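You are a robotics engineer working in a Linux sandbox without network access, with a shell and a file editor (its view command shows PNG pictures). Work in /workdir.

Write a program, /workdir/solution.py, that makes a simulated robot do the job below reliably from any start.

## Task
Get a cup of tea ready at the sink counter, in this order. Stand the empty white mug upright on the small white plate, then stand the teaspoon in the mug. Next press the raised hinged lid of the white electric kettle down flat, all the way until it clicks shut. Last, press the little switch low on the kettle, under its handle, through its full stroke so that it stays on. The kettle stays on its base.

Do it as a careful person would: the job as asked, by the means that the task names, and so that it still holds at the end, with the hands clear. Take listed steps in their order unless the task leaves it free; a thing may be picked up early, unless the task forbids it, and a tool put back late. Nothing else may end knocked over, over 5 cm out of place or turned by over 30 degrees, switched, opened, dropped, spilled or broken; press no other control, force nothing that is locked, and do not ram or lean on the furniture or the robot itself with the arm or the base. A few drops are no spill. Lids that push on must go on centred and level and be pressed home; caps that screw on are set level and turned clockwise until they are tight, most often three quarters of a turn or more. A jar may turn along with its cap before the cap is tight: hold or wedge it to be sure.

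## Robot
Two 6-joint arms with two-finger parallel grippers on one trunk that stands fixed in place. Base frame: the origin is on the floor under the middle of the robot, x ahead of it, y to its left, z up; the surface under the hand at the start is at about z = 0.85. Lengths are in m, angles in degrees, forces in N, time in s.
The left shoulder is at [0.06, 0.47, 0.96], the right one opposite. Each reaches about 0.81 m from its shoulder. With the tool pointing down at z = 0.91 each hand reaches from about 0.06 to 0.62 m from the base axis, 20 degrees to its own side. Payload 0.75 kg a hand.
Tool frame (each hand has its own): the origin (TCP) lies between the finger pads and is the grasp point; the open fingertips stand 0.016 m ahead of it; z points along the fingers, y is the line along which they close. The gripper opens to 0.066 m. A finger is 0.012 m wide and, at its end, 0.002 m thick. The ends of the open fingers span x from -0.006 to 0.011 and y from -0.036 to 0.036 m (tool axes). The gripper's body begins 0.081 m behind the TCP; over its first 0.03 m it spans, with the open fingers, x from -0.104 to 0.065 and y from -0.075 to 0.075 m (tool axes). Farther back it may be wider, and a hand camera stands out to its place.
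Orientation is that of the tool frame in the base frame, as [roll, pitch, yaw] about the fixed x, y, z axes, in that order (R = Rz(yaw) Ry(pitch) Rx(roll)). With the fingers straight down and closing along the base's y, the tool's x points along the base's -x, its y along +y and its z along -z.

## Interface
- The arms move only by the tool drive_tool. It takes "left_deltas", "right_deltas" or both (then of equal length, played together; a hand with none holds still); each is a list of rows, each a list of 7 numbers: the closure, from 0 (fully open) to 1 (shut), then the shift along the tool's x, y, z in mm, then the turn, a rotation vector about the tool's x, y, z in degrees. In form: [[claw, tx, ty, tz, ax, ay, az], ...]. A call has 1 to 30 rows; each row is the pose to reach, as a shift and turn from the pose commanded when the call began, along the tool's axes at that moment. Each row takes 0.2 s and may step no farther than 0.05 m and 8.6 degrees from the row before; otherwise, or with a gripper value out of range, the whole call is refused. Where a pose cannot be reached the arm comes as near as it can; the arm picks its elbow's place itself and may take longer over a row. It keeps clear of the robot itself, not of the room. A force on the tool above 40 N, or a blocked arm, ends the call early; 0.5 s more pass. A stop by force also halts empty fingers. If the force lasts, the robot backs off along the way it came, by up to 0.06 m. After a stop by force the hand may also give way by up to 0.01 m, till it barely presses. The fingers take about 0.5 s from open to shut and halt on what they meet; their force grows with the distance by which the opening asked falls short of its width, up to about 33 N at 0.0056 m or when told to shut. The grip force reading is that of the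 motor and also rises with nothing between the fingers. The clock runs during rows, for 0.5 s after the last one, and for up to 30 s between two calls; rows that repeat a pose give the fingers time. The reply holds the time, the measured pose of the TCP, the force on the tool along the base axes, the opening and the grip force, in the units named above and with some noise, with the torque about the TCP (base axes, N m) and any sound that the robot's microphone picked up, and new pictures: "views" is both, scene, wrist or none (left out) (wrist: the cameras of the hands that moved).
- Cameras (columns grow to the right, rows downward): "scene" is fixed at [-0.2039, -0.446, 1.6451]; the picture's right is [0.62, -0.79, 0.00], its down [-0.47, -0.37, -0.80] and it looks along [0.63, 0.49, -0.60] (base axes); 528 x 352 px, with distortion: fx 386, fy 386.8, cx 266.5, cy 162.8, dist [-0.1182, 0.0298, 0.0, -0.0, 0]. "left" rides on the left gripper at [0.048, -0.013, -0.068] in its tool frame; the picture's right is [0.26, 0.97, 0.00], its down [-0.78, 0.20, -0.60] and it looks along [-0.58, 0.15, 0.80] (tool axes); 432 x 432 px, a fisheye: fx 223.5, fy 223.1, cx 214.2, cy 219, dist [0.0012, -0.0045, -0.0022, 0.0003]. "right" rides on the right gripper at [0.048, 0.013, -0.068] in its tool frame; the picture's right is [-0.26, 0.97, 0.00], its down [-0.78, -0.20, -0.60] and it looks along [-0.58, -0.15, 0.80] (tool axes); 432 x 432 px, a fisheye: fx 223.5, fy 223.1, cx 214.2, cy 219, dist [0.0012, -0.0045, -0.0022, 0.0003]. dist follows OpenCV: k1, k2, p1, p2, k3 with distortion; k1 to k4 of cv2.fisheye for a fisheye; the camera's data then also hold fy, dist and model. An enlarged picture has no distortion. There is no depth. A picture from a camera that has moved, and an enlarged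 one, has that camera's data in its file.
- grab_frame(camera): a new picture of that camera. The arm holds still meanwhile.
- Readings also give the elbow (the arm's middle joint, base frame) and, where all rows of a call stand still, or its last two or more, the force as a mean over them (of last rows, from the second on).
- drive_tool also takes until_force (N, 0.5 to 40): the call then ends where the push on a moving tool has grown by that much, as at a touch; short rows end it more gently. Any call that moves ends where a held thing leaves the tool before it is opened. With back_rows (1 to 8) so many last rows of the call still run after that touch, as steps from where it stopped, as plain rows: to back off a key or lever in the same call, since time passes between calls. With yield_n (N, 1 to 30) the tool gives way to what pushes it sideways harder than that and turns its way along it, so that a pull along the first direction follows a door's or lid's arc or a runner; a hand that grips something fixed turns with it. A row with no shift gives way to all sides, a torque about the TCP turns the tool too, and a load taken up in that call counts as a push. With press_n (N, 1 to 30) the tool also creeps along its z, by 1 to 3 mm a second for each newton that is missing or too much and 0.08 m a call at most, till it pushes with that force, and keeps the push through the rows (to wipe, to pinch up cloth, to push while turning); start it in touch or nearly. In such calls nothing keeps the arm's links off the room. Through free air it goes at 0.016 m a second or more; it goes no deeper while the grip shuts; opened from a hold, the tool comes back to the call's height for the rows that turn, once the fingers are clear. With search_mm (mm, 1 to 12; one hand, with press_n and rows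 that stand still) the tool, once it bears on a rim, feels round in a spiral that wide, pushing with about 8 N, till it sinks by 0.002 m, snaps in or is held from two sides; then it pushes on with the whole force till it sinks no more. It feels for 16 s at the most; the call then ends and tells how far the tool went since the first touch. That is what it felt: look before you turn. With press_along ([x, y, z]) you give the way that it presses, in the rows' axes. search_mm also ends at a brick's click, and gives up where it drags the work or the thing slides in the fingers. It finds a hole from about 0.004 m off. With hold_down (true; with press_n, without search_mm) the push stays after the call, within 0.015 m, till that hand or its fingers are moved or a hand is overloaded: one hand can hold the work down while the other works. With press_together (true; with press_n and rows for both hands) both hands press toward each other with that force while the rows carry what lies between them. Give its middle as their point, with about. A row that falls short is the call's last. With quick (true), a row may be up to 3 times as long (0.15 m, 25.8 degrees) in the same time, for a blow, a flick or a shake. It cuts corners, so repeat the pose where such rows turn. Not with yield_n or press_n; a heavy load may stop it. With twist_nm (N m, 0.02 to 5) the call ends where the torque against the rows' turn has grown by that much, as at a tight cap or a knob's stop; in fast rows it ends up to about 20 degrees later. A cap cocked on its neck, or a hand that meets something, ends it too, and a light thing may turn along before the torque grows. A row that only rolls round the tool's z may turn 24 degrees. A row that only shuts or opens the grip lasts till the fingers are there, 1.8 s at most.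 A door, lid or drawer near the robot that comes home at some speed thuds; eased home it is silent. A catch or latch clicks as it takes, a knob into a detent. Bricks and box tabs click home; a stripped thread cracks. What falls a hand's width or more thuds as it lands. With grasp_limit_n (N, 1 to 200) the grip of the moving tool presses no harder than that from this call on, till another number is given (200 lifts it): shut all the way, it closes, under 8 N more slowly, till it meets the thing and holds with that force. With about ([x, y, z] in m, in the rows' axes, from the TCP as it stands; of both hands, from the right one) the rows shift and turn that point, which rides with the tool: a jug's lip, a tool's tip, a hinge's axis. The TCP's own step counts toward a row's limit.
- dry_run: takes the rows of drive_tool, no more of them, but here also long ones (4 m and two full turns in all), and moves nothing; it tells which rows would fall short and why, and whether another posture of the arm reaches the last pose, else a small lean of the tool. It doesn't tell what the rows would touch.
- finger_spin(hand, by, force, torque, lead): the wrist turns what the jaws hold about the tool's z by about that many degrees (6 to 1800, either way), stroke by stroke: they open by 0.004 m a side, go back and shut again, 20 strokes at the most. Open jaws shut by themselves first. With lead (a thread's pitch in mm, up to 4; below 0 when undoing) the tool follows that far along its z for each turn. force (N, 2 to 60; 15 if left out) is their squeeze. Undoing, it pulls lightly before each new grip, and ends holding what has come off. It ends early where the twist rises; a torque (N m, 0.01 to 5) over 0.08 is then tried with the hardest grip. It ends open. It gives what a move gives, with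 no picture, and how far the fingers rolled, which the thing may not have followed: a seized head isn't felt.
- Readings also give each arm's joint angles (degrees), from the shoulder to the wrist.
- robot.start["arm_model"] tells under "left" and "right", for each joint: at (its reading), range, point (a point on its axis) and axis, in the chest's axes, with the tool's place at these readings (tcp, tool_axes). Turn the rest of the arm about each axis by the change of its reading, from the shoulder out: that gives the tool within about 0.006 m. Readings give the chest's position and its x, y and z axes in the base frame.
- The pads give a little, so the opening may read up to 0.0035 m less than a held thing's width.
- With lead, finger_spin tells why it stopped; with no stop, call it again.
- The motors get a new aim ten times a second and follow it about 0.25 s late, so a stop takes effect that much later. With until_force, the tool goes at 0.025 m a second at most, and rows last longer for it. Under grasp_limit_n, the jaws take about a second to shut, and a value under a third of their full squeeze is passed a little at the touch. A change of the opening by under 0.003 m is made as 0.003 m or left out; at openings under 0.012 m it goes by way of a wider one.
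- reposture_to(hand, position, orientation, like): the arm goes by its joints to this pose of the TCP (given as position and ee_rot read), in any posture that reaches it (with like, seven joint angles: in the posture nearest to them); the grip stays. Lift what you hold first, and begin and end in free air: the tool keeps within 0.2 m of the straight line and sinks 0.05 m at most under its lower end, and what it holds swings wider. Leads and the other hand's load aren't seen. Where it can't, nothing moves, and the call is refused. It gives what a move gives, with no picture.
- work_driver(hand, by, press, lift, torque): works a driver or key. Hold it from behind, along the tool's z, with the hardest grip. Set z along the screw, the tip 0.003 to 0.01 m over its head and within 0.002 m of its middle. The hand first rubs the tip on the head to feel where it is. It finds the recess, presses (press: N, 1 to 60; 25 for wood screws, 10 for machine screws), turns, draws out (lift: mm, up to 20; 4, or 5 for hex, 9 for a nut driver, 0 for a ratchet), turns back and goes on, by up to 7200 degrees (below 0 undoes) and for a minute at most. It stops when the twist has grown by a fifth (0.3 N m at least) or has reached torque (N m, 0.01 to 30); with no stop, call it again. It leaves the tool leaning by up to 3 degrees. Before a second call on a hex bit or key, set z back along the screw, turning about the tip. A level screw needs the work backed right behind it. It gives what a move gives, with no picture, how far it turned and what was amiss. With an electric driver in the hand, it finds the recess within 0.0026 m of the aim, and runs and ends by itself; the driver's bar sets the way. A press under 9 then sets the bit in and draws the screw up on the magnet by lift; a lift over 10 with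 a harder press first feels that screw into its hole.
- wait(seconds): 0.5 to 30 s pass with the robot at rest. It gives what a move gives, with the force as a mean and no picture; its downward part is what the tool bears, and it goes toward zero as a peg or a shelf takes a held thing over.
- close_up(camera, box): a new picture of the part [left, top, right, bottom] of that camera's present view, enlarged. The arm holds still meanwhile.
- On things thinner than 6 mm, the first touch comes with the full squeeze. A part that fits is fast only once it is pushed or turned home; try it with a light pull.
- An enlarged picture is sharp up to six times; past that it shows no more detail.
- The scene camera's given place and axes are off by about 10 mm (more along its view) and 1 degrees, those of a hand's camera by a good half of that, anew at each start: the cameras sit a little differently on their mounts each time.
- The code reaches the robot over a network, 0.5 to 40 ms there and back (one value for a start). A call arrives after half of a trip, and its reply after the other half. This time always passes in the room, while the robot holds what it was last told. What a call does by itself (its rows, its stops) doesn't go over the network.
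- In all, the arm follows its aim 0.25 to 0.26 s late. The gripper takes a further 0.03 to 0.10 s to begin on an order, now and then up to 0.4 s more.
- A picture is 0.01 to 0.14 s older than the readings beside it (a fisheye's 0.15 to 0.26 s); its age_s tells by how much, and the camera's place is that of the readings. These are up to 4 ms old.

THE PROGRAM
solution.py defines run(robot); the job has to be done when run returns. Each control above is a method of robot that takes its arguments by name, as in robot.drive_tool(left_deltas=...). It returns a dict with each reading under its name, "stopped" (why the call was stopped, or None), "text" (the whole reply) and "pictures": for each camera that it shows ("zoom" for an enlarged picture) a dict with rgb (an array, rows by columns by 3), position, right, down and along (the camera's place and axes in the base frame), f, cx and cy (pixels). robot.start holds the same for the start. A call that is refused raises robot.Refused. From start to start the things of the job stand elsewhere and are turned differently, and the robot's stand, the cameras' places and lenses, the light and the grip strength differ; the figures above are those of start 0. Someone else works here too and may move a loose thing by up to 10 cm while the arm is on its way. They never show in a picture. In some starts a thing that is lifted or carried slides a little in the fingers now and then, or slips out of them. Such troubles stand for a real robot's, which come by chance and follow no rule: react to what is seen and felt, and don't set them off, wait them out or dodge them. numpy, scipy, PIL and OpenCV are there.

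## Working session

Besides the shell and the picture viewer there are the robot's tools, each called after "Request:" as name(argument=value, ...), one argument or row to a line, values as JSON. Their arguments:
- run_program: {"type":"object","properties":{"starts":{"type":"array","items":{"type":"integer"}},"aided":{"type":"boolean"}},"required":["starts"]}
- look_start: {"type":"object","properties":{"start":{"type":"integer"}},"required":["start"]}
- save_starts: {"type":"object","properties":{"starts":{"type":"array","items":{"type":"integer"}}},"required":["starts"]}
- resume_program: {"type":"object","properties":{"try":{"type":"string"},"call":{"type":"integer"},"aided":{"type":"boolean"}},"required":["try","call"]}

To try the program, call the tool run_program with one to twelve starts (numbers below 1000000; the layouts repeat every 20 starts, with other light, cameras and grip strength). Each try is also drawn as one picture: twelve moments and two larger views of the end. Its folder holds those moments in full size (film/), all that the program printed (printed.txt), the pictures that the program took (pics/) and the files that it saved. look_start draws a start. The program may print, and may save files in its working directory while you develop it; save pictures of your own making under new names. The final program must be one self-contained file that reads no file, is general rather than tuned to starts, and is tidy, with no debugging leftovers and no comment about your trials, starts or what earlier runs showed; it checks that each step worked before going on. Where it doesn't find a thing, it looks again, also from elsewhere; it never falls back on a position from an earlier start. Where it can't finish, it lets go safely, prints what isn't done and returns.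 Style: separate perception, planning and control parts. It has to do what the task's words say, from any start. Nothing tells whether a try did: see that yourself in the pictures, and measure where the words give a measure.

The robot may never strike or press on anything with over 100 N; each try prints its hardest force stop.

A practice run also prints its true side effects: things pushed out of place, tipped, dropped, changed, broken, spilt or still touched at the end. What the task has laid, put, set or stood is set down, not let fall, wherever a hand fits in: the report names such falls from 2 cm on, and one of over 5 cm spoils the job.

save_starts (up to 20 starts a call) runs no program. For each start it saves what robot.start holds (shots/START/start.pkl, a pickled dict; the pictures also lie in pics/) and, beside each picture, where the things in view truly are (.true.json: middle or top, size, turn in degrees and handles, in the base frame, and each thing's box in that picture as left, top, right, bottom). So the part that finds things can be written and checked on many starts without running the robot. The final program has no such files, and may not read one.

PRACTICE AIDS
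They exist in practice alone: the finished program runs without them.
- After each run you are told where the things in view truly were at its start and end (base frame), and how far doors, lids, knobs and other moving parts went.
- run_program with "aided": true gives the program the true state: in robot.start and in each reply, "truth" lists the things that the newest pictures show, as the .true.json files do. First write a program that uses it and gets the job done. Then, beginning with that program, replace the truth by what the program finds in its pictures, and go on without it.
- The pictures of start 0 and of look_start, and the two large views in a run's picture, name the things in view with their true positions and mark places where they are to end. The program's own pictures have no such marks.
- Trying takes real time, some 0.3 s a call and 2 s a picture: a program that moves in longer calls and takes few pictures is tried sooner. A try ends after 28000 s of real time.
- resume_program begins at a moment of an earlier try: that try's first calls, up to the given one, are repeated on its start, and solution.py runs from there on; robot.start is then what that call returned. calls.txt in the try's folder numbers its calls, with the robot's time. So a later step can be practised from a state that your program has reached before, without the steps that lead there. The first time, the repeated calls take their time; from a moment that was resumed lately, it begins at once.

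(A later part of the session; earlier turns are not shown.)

View /workdir/view/a.png

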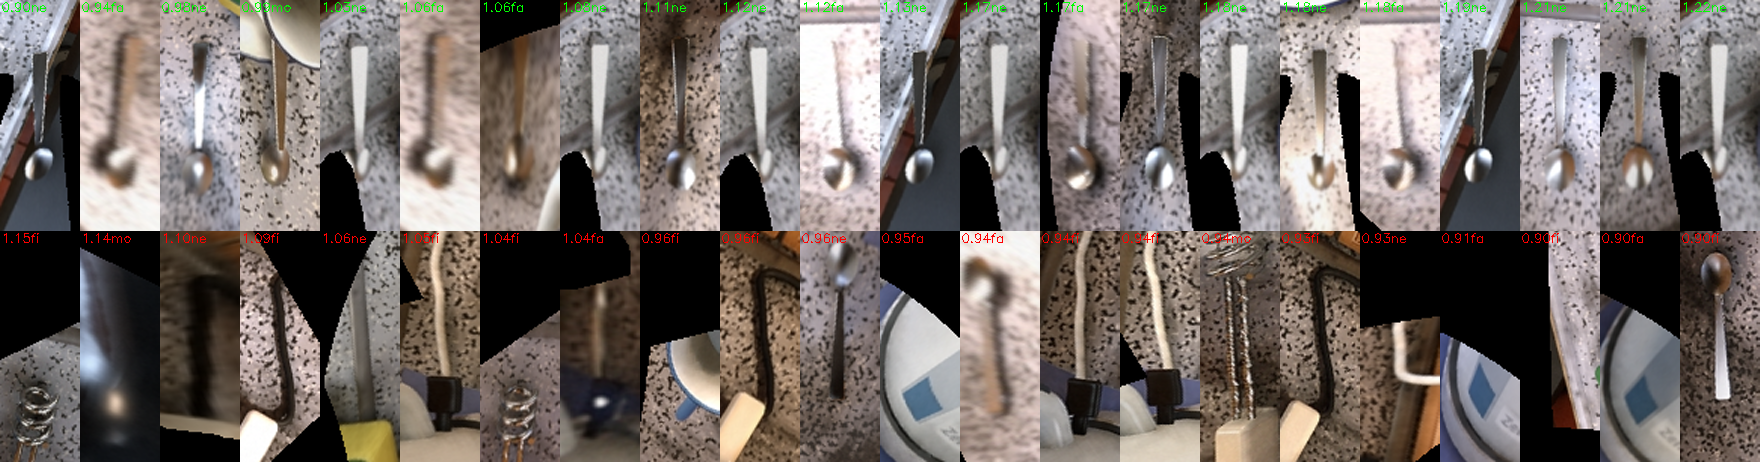

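```bash
cd /workdir && wc -l src/*.py && cat src/g_spoon.py && cat src/k_scene.py
```

```text
   99 src/a_head.py
  285 src/b_view.py
  109 src/c_map.py
   96 src/d_fingers.py
  186 src/e_things.py
  140 src/f_kettle.py
  157 src/g_spoon.py
   42 src/k_scene.py
   60 src/m_kin.py
  136 src/n_room.py
  281 src/o_plans.py
  228 src/p_arm.py
  456 src/q_job.py
 2275 total
# ======================================================================================
# Perception: the spoon. Its frame lies under its middle, with x towards the bowl.
# ======================================================================================

SPOON_LENGTH = 0.125
SPOON_HANDLE = ([-0.0625, 0.026], [0.0064, 0.0026])
SPOON_HEIGHTS = ([-0.0625, 0.026, 0.035], [0.002, 0.004, 0.0055])
SPOON_UNDERSIDE = ([-0.0625, 0.026, 0.0445, 0.0625], [0.0, 0.0025, 0.0, 0.005])
SPOON_OVAL = (0.0445, 0.018, 0.0122)
SPOON_STRIP = Grid((-0.086, -0.0225), (0.076, 0.023), 0.00125)


def slope_products(image):
    """The products xx, yy and xy of an image's slopes, as means over its colours."""
    dx, dy = np.gradient(np.atleast_3d(image), axis=(0, 1))
    return [np.einsum("ijk,ijk->ij", a, b) / a.shape[2] for a, b in ((dx, dx), (dy, dy), (dx, dy))]


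def swirl(image, average):
    """How steeply an image is shaded in the direction in which it is least so."""
    xx, yy, xy = (average(part) for part in slope_products(image))
    return np.sqrt(np.maximum((xx + yy) / 2 - np.hypot((xx - yy) / 2, xy), 0))


def steel_shading(colours):
    """The brightness without dark specks, and the tint: both vary widely on curved steel."""
    disc = cv2.getStructuringElement(cv2.MORPH_ELLIPSE, (5, 5))
    return (5 * cv2.morphologyEx(colours.mean(axis=2), cv2.MORPH_CLOSE, disc),
            15 * (colours[..., 0] - colours[..., 2]))


def find_gleams(views, grid, count):
    """The places that shine most like a spoon's bowl, the likeliest first."""
    colours, shown = rectify(views, grid.points(COUNTER_Z + 0.005))
    shown = cv2.erode(shown.astype(np.uint8), np.ones((9, 9)))
    gleam = np.prod([swirl(blur(image, 1.5), lambda part: blur(shown * part, 5.0))
                     for image in steel_shading(blur(np.log(colours + 15), 0.6))], axis=0)
    peaks = np.argwhere((gleam == cv2.dilate(gleam, np.ones((17, 17)))) & (gleam > 0.015))
    return grid.place(peaks[np.argsort(-gleam[tuple(peaks.T)])[:count]])


def spoon_zones():
    """Weights over SPOON_STRIP for the parts of a spoon and of its surroundings."""
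    x, y, _ = np.moveaxis(SPOON_STRIP.points(), -1, 0)
    middle, long, short = SPOON_OVAL
    beside = np.abs(y) - np.interp(x, *SPOON_HANDLE)
    along = (x > -0.061) & (x < 0.024)
    oval = np.hypot((x - middle) / long, y / short)
    margin = along & (np.abs(beside - 0.007) < 0.0045)
    flanks = along * np.exp(-(beside / 0.001)**2)
    zones = {"handle": along & (beside < -0.001), "left": margin & (y > 0), "right": margin & (y < 0),
             "left_edge": flanks * (y > 0), "right_edge": flanks * (y < 0),
             "past": (x < -0.066) & (beside < 0.002),
             "bowl": oval < 0.8, "brim": np.exp(-((oval - 1) / 0.08)**2)}
    zones = {name: zone / zone.sum() for name, zone in zones.items()}
    twice = 2 * np.arctan2(y / short**2, (x - middle) / long**2)
    zones.update(brim_cos=zones["brim"] * np.cos(twice), brim_sin=zones["brim"] * np.sin(twice))
    return {name: np.float32(zone) for name, zone in zones.items()}


SPOON_ZONES = spoon_zones()


def match_spoon(views, guess, reach):
    """(score, pose) of the best match of a spoon, slid by up to reach from the guess.

    A handle scores by its two straight edges and its smoothness, a bowl by its oval edge
    and its shine. Each gives about 1 when it shows clearly."""
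    points = Grid(np.subtract(SPOON_STRIP.low, reach), np.add(SPOON_STRIP.high, reach),
                  SPOON_STRIP.cell).points()
    points[..., 2] = np.interp(points[..., 0], *SPOON_HEIGHTS)
    colours, shown = rectify(views, guess.apply(points))
    shown = cv2.erode(shown.astype(np.uint8), np.ones((5, 5)))
    colours = blur(np.log(colours + 15), 0.6)

    def mean(image, zone):
        return cv2.matchTemplate(np.float32(shown * image), SPOON_ZONES[zone], cv2.TM_CCORR)

    xx, yy, xy = slope_products(colours)
    lengthwise, slanting = (part / (xx + yy + 0.025**2) for part in (yy - xx, 2 * xy))
    inside, left, right = (mean(np.minimum(np.sqrt(xx), 0.06), zone) + 0.003
                           for zone in ("handle", "left", "right"))
    left_edge, right_edge, past = (mean(lengthwise, zone) for zone in ("left_edge", "right_edge", "past"))
    score = np.minimum(left_edge, right_edge) - 0.5 * np.maximum(past, 0)
    score += 0.5 * np.maximum(1 - inside / np.minimum(left, right), 0)
    score += mean(slanting, "brim_sin") - mean(lengthwise, "brim_cos")
    for image in steel_shading(colours):
        score += np.minimum(swirl(blur(image, 1.0), lambda part: mean(part, "bowl")), 0.4)
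    best = np.unravel_index(score.argmax(), score.shape)
    slide = np.r_[SPOON_STRIP.cell * np.array(best) - reach, 0]
    return float(score[best]), guess.shifted(guess.R @ slide)


def best_match(views, guesses, reach):
    views = [view for view in views if view.shows(view.project(guesses[0].p), -100)] or views
    return max((match_spoon(views, guess, reach) for guess in guesses), key=lambda match: match[0])


def resting_spoon(bowl, heading, plate):
    """The pose in which a spoon with its bowl over this place rests on counter and plate."""
    middle = bowl - SPOON_OVAL[0] * level(heading)
    x = np.linspace(-0.5, 0.5, 51) * SPOON_LENGTH
    ground = np.interp(level_distance(middle + x[:, None] * level(heading), plate), *PLATE_PROFILE)
    slopes = np.arange(-40, 41) / 100
    heights = (ground - np.interp(x, *SPOON_UNDERSIDE) - slopes[:, None] * x).max(axis=1)
    low = heights.argmin()
    return Pose(np.r_[middle[:2], COUNTER_Z + max(heights[low], 0.0)],
                euler("ZY", [heading, -np.degrees(np.arctan(slopes[low]))]))


def bowl_of(spoon):
    return spoon.apply([SPOON_OVAL[0], 0, 0.005])


def lying_spoons(view, bowl, headings, plate):
    """The poses with these headings in which a spoon may rest, its bowl showing at this place."""
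    spoons = []
    for heading, height in product(headings, (0.005, 0.013, 0.021, 0.029, 0.037)):
        place = view.along_sight(bowl, COUNTER_Z + height)
        spoon = resting_spoon(place, heading, plate)
        if abs(bowl_of(spoon)[2] - place[2]) < 0.005:
            spoons.append(spoon)
    return spoons or [resting_spoon(bowl, headings[0], plate)]


def lies_flat(spoon):
    return spoon.p[2] < COUNTER_Z + 0.001


def refind_spoon(views, guess):
    """The pose of a spoon that lies close to the guess, or None."""
    score, spoon = best_match(views, [guess.slid(0, 0, swing) for swing in range(-6, 7)], 0.0075)
    return spoon if score > 1.4 else None


def find_spoon(views, grid, plate):
    """The pose of the spoon that lies with its bowl on the grid, or None."""
    matches = []
    for place in find_gleams(views, grid, 10):
        _, rough = best_match(views, lying_spoons(views[0], place, range(0, 360, 4), plate), 0.015)
        headings = heading_of(rough.R[:, 0]) + np.arange(-3, 4)
        matches.append(best_match(views, lying_spoons(views[0], bowl_of(rough), headings, plate), 0.0025))
        if matches[-1][0] > 1.8:
            break
    score, spoon = max(matches, key=lambda match: match[0], default=(0.0, None))
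    return spoon if score > 1.6 else None


def find_jug_flank(view):
    """The y up to which the blue jug reaches in a view from its left, or None."""
    red, _, blue = np.moveaxis(blur(view.rgb, 1.5), 2, 0)
    pixels = np.argwhere(blue > 1.35 * red + 12)[:, ::-1]
    x, y, _ = view.on_level(pixels).T
    y = y[(x > 0.25) & (x < 0.65) & (y > -0.9) & (y < -0.4)]
    return float(np.percentile(y, 99.5)) if len(y) > 300 else None


# ======================================================================================
# Perception: the fixed camera
# ======================================================================================


def box_around(place, reach, height=0.0):
    return np.array([place + [x, y, z] for x in (-reach, reach) for y in (-reach, reach)
                     for z in (0.0, height)])


class SceneCamera:
    def __init__(self, robot):
        self.robot = robot
        self.view = View.of(robot.start["pictures"]["scene"])
        self.given_pose = self.view.pose

    def picture(self):
        return View.of(self.robot.grab_frame(camera="scene")["pictures"]["scene"]).at(self.view.pose)

    def close_up(self, points):
        """An enlarged view that holds these points."""
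        pixels = self.view.project(points)
        low = np.clip(pixels.min(axis=0), 0, self.view.size - 20)
        high = np.clip(pixels.max(axis=0), low + 20, self.view.size)
        reply = self.robot.close_up(camera="scene", box=[int(v) for v in (*low, *high)])
        return View.of(reply["pictures"]["zoom"]).at(self.view.pose)

    def tiles(self):
        """Close-ups that cover the counter between them."""
        return [self.close_up(box_around(MAP_MIDDLE + [0, y, 0], 0.16)) for y in (-0.27, 0, 0.25)]

    def map_counter(self, tiles, hand_views):
        """Puts this camera's pose right by the hands' views and gives the map of the tiles."""
        for _ in range(2):
            counter = CounterMap([tile.at(self.view.pose) for tile in tiles])
            pairs = [(counter.locate(view), view.pose) for view in hand_views]
            pairs = [pair for pair in pairs if pair[0] is not None]
            if pairs:
                self.view = self.view.at(level_scene(self.view.pose, self.given_pose, *zip(*pairs)))
        return CounterMap([tile.at(self.view.pose) for tile in tiles])
```

```bash
cd /workdir && cat src/q_job.py
```

```text
# ======================================================================================
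# The job
# ======================================================================================

ATTEMPTS = 4
LOOKOUTS = {"left": [(0.34, 0.22, -35), (0.30, 0.05, -55)],
            "right": [(0.34, -0.35, 25), (0.30, -0.12, 50)]}
LOOKOUT_Z = 1.05
COUNTER_GRID = Grid((0.27, -0.54), (0.66, 0.40), 0.00125)
KETTLE_GRID = Grid((0.33, -0.45), (0.65, 0.35), 0.015)


def lookout_poses(side):
    return [Pose(np.array([x, y, LOOKOUT_Z]), tilted(heading, 0)) for x, y, heading in LOOKOUTS[side]]


class Job:
    def __init__(self, robot):
        self.scene = SceneCamera(robot)
        self.arms = {side: Arm(robot, side) for side in SHOULDER}
        self.first_views = {side: View.of(robot.start["pictures"][side]) for side in SHOULDER}
        self.room = room_blocks(None)
        self.counter = self.tiles = self.kettle = self.plate = self.mug = self.spoon = None
        self.lid = LID_OPEN

    # ---- getting about

    def blocks(self, touching=None, without=None):
        """What the arms have to keep clear of. A spoon not seen lying may stand in the mug."""
        blocks = list(self.room)
        if self.kettle is not None and without != "kettle":
            blocks += kettle_blocks(self.kettle, self.lid, touching == "kettle")
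        if self.plate is not None:
            blocks.append(plate_block(self.plate, touching == "plate"))
        if self.mug is not None and without != "mug":
            blocks += mug_blocks(self.mug, touching == "mug")
        if self.spoon is not None and without != "spoon":
            blocks += spoon_blocks(self.spoon)
        if self.spoon is None and self.mug is not None and without not in ("mug", "spoon"):
            blocks.append(standing_spoon_block(self.mug))
        return blocks

    def go_home(self, arm):
        if arm.is_parked:
            arm.unpark()
        elif not arm.is_home:
            arm.travel(HOME, self.blocks())

    def clear_the_view(self):
        """Takes both arms from between the fixed camera and the counter."""
        for arm in self.arms.values():
            if not arm.is_parked:
                self.go_home(arm)
                if self.scene.view.pose.p[1] * OUTWARD[arm.side] > 0:
                    arm.park()

    def take_arm(self, side):
        """Gives this arm, ready to go, with the other one out of its way."""
        for arm in self.arms.values():
            if arm.is_parked == (arm.side == side):
                self.go_home(arm)
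        return self.arms[side]

    # ---- finding things

    def look_out(self, side):
        """This hand's views of the counter, one after the other."""
        arm = self.take_arm(side)
        arm.open_to(FULL_OPENING)
        for pose in lookout_poses(side):
            arm.travel_to(pose, self.blocks())
            yield arm.picture() if self.counter is None else arm.sight(self.counter)
        self.go_home(arm)

    def calibrate_hand(self, side):
        """Finds how the hand's camera sits, and gives its views of the counter."""
        arm = self.arms[side]
        views = [self.first_views[side], *self.look_out(side)]
        arm.mount = calibrate_mount(views, arm.opening, arm.given_mount) or arm.given_mount
        return [view.at(view.pose @ arm.given_mount.inverse() @ arm.mount) for view in views]

    def survey(self):
        """Maps the counter and finds the kettle on it."""
        right, left = self.calibrate_hand("right"), self.calibrate_hand("left")
        self.clear_the_view()
        self.counter = self.scene.map_counter(self.scene.tiles(), right + left[1:])
        sighting = self.counter.locate(right[0])
        self.room = room_blocks(None if sighting is None else find_jug_flank(sighting.view))
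        self.locate_kettle()
        self.find_crockery(self.counter.tiles)
        self.spoon = self.lying_spoon_in(self.tiles)

    def search(self, name, finder, views, sides=("right", "left")):
        """What finder finds in these views, or else in the hands' views from their lookouts."""
        hands = ([view] for side in sides for view in self.look_out(side))
        for some in chain([views], hands):
            found = finder(some)
            if found is not None:
                return found
        raise Trouble(f"the {name} was not found")

    def locate_kettle(self):
        """Finds the kettle with the fixed camera, or else with both hands."""
        self.clear_the_view()
        place = search_kettle([self.scene.picture()], KETTLE_GRID)
        kettle = find_kettle([self.scene.close_up(box_around(place, 0.12, 0.30))], place)
        if kettle is None:
            views = [view for side in SHOULDER for view in self.look_out(side)]
            kettle = find_kettle(views, search_kettle(views, KETTLE_GRID))
        if kettle is None:
            raise Trouble("the kettle was not found")
        self.kettle = kettle

    def mug_in(self, views):
        """The mug: on the plate, on the counter, or else leaning on the plate."""
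        return (find_mug(views, Grid.around(self.plate, 0.05), self.plate[2] + PLATE_FLOOR)
                or find_mug(views, COUNTER_GRID)
                or find_leaning_mug(views, Grid.around(self.plate, 0.18, 0.00125)))

    def lying_spoon_in(self, views):
        return ((self.spoon and refind_spoon(views, self.spoon))
                or find_spoon(views, COUNTER_GRID, self.plate))

    def note_mug(self, mug):
        """Takes in a new sighting; a handle that does not show is as before if the mug is."""
        if mug.handle is None and self.mug and level_distance(mug.rim, self.mug.rim) < 0.015:
            mug = replace(mug, handle=self.mug.handle)
        self.mug = mug

    def find_crockery(self, tiles=None):
        """Finds the plate and the mug in these close-ups, or in new ones."""
        self.clear_the_view()
        self.tiles = tiles or self.scene.tiles()
        self.plate = self.search("plate", lambda views: find_rim(
            views, PLATE_RIM, COUNTER_GRID, least=0.6), self.tiles)
        self.note_mug(self.search("mug", self.mug_in, self.tiles, ("left", "right")))

    def mug_is_on_plate(self):
        return level_distance(self.mug.foot, self.plate) < 0.016 and self.mug.lean == UPRIGHT

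    def follow_mug(self, arm, reach):
        """Looks with the hand for the mug near where it is taken to be; gives the view."""
        view = arm.sight(self.counter)
        mug = refind_mug(view, self.mug, reach)
        if mug is None:
            raise Trouble("the mug is not where it was")
        self.note_mug(mug if reach > 0.02 else replace(mug, handle=self.mug.handle))
        return view

    def follow_plate(self):
        """Looks for the plate past the arm, and gives how far it has shifted, if it shows."""
        seen = find_rim([self.scene.close_up(box_around(self.plate, 0.19))], PLATE_RIM,
                        Grid.around(self.plate, 0.19, 0.00125), least=0.33)
        shift = np.zeros(3) if seen is None else seen - self.plate
        self.plate = self.plate + shift
        if np.linalg.norm(shift) > 0.025:
            raise Trouble("the plate is not where it was")
        return shift

    # ---- the mug

    def stand_mug_on_plate(self):
        for _ in range(ATTEMPTS + 2):
            if not self.mug_is_on_plate():
                self.attempt(self.move_mug)
                self.find_crockery()
        if not self.mug_is_on_plate():
            raise Trouble("the mug did not come to stand on the plate")

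    def move_mug(self):
        arm, move = self.hover_over_mug()
        held = self.pick_mug(arm, move)
        _, path = plan_carry(move.side, move.grip, (self.mug.foot, move.pick_heading),
                             (move.target, move.place_heading), self.blocks(without="mug"))
        arm.lift_to(path[0])
        for first in range(1, len(path), 3):
            held = self.mug_in_hand(arm, held)
            arm.glide([at_carry_height(pose, held) for pose in path[first - 1:first + 3]])
        self.set_mug_down(arm, move, held)

    def hover_over_mug(self):
        """Plans the mug's move and brings the hand over it, anew if it stands otherwise."""
        for _ in range(4):
            move = plan_mug_onto_plate(self.mug, self.plate, self.blocks(without="mug"))
            if move is None:
                raise Trouble("the mug is out of reach")
            arm, planned = self.take_arm(move.side), self.mug
            arm.open_to(FULL_OPENING)
            arm.travel_to(holding(move.grip, self.mug, move.pick_heading).shifted(0.10 * UP),
                          self.blocks())
            self.follow_mug(arm, 0.12)
            if (level_distance(self.mug.rim, planned.rim) < 0.012
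                    and pinch_is_free(move.grip, move.pick_heading, self.mug)):
                return arm, move
        raise Trouble("the mug does not stay in its place")

    def pick_mug(self, arm, move):
        """Pinches the mug's wall; gives the pose of its rim in the tool."""
        arm.open_to(PINCH_OPENING)
        for above, reach in ((0.045, 0.02), (0.026, 0.012), (0.0, 0.008)):
            arm.settle(holding(move.grip, self.mug, move.pick_heading, above))
            self.follow_mug(arm, reach)
        arm.settle(holding(move.grip, self.mug, move.pick_heading), 0.002)
        arm.grasp()
        return arm.pose.inverse() @ self.mug.frame()

    def mug_in_hand(self, arm, held):
        """The pose of the held mug's rim in the tool, as the hand's camera now shows it."""
        view = arm.sight(self.counter)
        rim = refind_rim(view, MUG_RIM, arm.pose @ held)
        if rim is None:
            raise Trouble("the mug is not in the hand")
        return arm.pose.inverse() @ rim

    def set_mug_down(self, arm, move, held):
        target, axes = move.target, holding(move.grip, Mug(move.target), move.place_heading).R
        target = target + self.follow_plate()
        for height in (0.014, 0.005):
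            held = self.mug_in_hand(arm, held)
            arm.settle(upright_over(axes, held, target + height * UP))
        if not arm.press_down(0.016, 0.004):
            raise Trouble("the mug did not meet anything")
        swing = move.place_heading - move.pick_heading
        self.mug = Mug(target, None if self.mug.handle is None else self.mug.handle + swing)
        arm.open_to(0.012)
        arm.open_to(0.030)
        arm.glide([arm.pose.shifted(0.06 * UP)], 0.008)

    # ---- the spoon

    def stand_spoon_in_mug(self):
        for attempts_left in range(ATTEMPTS + 2, -1, -1):
            self.stand_mug_on_plate()
            self.spoon = self.spoon and refind_spoon(self.tiles, self.spoon)
            if self.spoon is None:
                if self.spoon_is_in_mug():
                    return
                self.spoon = self.search("spoon", self.lying_spoon_in, self.tiles)
            if attempts_left:
                self.attempt(self.move_spoon)
                self.find_crockery()
        raise Trouble("the spoon did not come to stand in the mug")

    def spoon_is_in_mug(self):
        """Looks down into the mug with a hand."""
        look = plan_mug_look(self.mug, self.blocks())
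        if look is None:
            raise Trouble("no hand can look into the mug")
        side, pose = look
        arm = self.take_arm(side)
        arm.open_to(FULL_OPENING)
        arm.travel_to(pose, self.blocks())
        return not mug_is_empty(self.follow_mug(arm, 0.02), self.mug)

    def move_spoon(self):
        arm, move = self.hover_over_spoon()
        self.pick_spoon(arm, move.pick)
        held = arm.pose.inverse() @ self.spoon if move.aside else spoon_in_hand(arm.pose)
        arm.load, self.spoon = spoon_balls(held), None
        arm.lift_to(move.pick.shifted(0.04 * UP))
        if move.aside:
            self.lay_spoon_aside(arm, held, move.aside)
        else:
            self.put_spoon_in(arm, held)

    def plan_spoon(self):
        """The spoon's move into the mug or, if it lies awkwardly for that, to a free spot."""
        blocks = self.blocks(without="spoon")
        move = ((lies_flat(self.spoon)
                 and plan_spoon_into_mug(self.spoon, self.mug, blocks, self.blocks("mug", "spoon")))
                or plan_spoon_aside(self.spoon, blocks)
                or plan_spoon_aside(self.spoon, self.blocks("plate", "spoon")))
        if move is None:
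            raise Trouble("the spoon is out of reach")
        return move

    def hover_over_spoon(self):
        """Plans the spoon's move and brings the hand over it, anew if it lies otherwise."""
        for _ in range(4):
            move, planned = self.plan_spoon(), self.spoon
            arm = self.take_arm(move.side)
            arm.open_to(FULL_OPENING)
            arm.travel_to(move.pick.shifted(0.07 * UP), self.blocks())
            seen = self.lying_spoon_in([arm.sight(self.counter)])
            if seen is None:
                raise Trouble("the spoon is not where it was")
            self.spoon = seen
            if is_near(seen, planned, 0.008, 5):
                return arm, replace(move, pick=seen @ planned.inverse() @ move.pick)
        raise Trouble("the spoon does not stay in its place")

    def pick_spoon(self, arm, pick):
        """Lowers the fingers on both sides of the spoon's handle and pinches it."""
        arm.open_to(PINCH_OPENING)
        arm.settle(pick.shifted(0.035 * UP))
        if refind_spoon([arm.sight(self.counter)], self.spoon) is None:
            raise Trouble("the spoon is not where it was")
        arm.settle(pick.shifted(0.010 * UP))
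        arm.sight(self.counter)
        arm.settle(pick.shifted(0.005 * UP))
        below = 0.001 if lies_flat(self.spoon) else 0.005
        for _ in range(3):
            arm.press_down(arm.pose.p[2] - pick.p[2] + below, 0.0025, step=0.002)
            if arm.pose.p[2] - pick.p[2] < 0.0022:
                break
        arm.grasp()
        self.check_grip(arm)

    def check_grip(self, arm):
        if not arm.is_holding:
            raise Trouble("the spoon is not in the hand")

    def lay_spoon_aside(self, arm, held, pose):
        arm.travel_to(pose.shifted(0.025 * UP), self.blocks(without="spoon"))
        self.check_grip(arm)
        arm.set_down()
        self.spoon = pose @ held
        arm.glide([arm.pose.shifted(0.06 * UP)], 0.008)

    def put_spoon_in(self, arm, held):
        blocks = self.blocks(without="spoon")
        way = plan_spoon_axes(arm.side, held, self.mug, self.blocks("mug", "spoon"), arm.joints[5])
        if way is None:
            raise Trouble("the mug is out of the spoon's reach")
        _, axes = way
        lookout = spoon_lookout(axes, self.mug)
        arm.roll_if_clear(joints_for(arm.side, lookout)[5], blocks)
        arm.travel_to(lookout, blocks)
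        self.check_grip(arm)
        self.follow_mug(arm, 0.015)
        over, inside, floor = spoon_path(axes, held, self.mug)
        arm.travel_to(over.shifted(0.025 * UP), blocks)
        arm.settle(over, 0.002)
        self.check_grip(arm)
        arm.glide([inside, floor.shifted(0.012 * UP)], 0.008)
        arm.settle(floor.shifted(0.007 * UP), 0.002, 0.008)
        arm.press_down(0.008, 0.002, step=0.002)
        arm.open_to(0.03)
        arm.glide([arm.pose.shifted(-0.07 * axes[:, 2] + 0.02 * UP)], 0.008)

    # ---- the kettle

    def face_kettle(self, push):
        """Looks at the kettle with the hand that will push it, and shuts the fingers."""
        arm = self.take_arm(push.side)
        arm.open_to(FULL_OPENING)
        heading = heading_of(-self.kettle.R[:, 0]) + push.flank * 62
        place = self.kettle.apply([0.07, 0, 0.225]) - 0.20 * level(heading)
        arm.travel_to(Pose(place, tilted(heading, 15)), self.blocks())
        view = arm.sight(self.counter)
        kettle = refine_kettle([view], self.kettle)
        if kettle is None:
            self.locate_kettle()
            raise Trouble("the kettle is not where it was")
        self.kettle = kettle
        return arm, view

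    def shut_lid(self):
        for arm in self.arms.values():
            arm.sounds.clear()
        if not any(self.attempt(self.press_lid) for _ in range(ATTEMPTS)):
            raise Trouble("the kettle's lid did not click shut")

    def press_lid(self):
        """Tips the lid over and presses it home; tells whether it is shut."""
        push = plan_lid_push(self.kettle, self.blocks(without="kettle")
                             + kettle_blocks(self.kettle, 0, True))
        if push is None:
            raise Trouble("the kettle's lid is out of reach")
        arm, _ = self.face_kettle(push)
        arm.open_to(0)
        arm.travel_to(lid_push_pose(push, self.kettle, LID_OPEN, 0.045), self.blocks())
        arm.glide([lid_push_pose(push, self.kettle, angle) for angle in range(88, 7, -10)], 0.006)
        self.lid = 0.0
        arm.settle(lid_push_pose(push, self.kettle, 8), 0.003)
        arm.press_down(0.03, 0.034, arm.heard_click)
        arm.glide([lid_push_pose(push, self.kettle, 0, 0.045)], 0.008)
        _, view = self.face_kettle(push)
        self.lid = lid_angle(view, self.kettle)
        return self.lid < (15 if arm.heard_click() else 3)

    def switch_on(self):
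        if not any(self.attempt(self.press_switch) for _ in range(ATTEMPTS)):
            raise Trouble("the kettle's switch did not stay on")

    def press_switch(self):
        """Presses the switch down; tells whether its lamp stays lit."""
        push = plan_switch_push(self.kettle, self.blocks("kettle"))
        if push is None:
            raise Trouble("the kettle's switch is out of reach")
        arm = self.take_arm(push.side)
        arm.open_to(FULL_OPENING)
        arm.travel_to(switch_push_pose(push, self.kettle, 0.006, 0.10), self.blocks())
        arm.sight(self.counter)
        arm.open_to(0)
        arm.settle(switch_push_pose(push, self.kettle, 0.006, 0.035))
        arm.sight(self.counter)
        arm.settle(switch_push_pose(push, self.kettle, 0.006, 0.020))
        arm.settle(switch_push_pose(push, self.kettle, 0.006), 0.002, 0.005)
        arm.sounds.clear()
        arm.press_down(0.026, 0.030, arm.heard_click)
        arm.glide([switch_push_pose(push, self.kettle, 0.002, 0.005),
                   switch_push_pose(push, self.kettle, 0.004, 0.08)], 0.008)
        _, view = self.face_kettle(push)
        return lamp_is_lit(view, self.kettle)

    # ---- trouble, and the end

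    def attempt(self, move):
        """Gives what the move gives, or None after letting go because of trouble in it."""
        try:
            return move()
        except Trouble as trouble:
            print(f"Beginning this step again, because {trouble}.")
            self.let_go()
            return None

    def let_go(self):
        """Puts back what a hand still holds, and draws the hands away from things."""
        for arm in self.arms.values():
            if arm.is_holding:
                arm.put_back()
            if not (arm.is_home or arm.is_parked):
                with suppress(Trouble):
                    arm.back_off(0.07)

    def check_crockery(self):
        """Looks whether mug and spoon still stand as they should, and sets them right if not."""
        self.find_crockery()
        self.stand_spoon_in_mug()

    def withdraw(self):
        with suppress(Trouble):
            self.let_go()
        for arm in self.arms.values():
            with suppress(Trouble):
                self.go_home(arm)


def run(robot):
    job = Job(robot)
    steps = [("finding the things", job.survey),
             ("standing the mug on the plate", job.stand_mug_on_plate),
             ("standing the spoon in the mug", job.stand_spoon_in_mug),
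             ("shutting the kettle's lid", job.shut_lid),
             ("switching the kettle on", job.switch_on),
             ("making sure of mug and spoon", job.check_crockery)]
    for index, (_, step) in enumerate(steps):
        try:
            step()
        except (Trouble, robot.Refused) as trouble:
            print(f"Not done, because {trouble}: " + "; ".join(name for name, _ in steps[index:]))
            break
    else:
        print("Done: mug on the plate, spoon in the mug, lid shut, kettle on.")
    job.withdraw()
```

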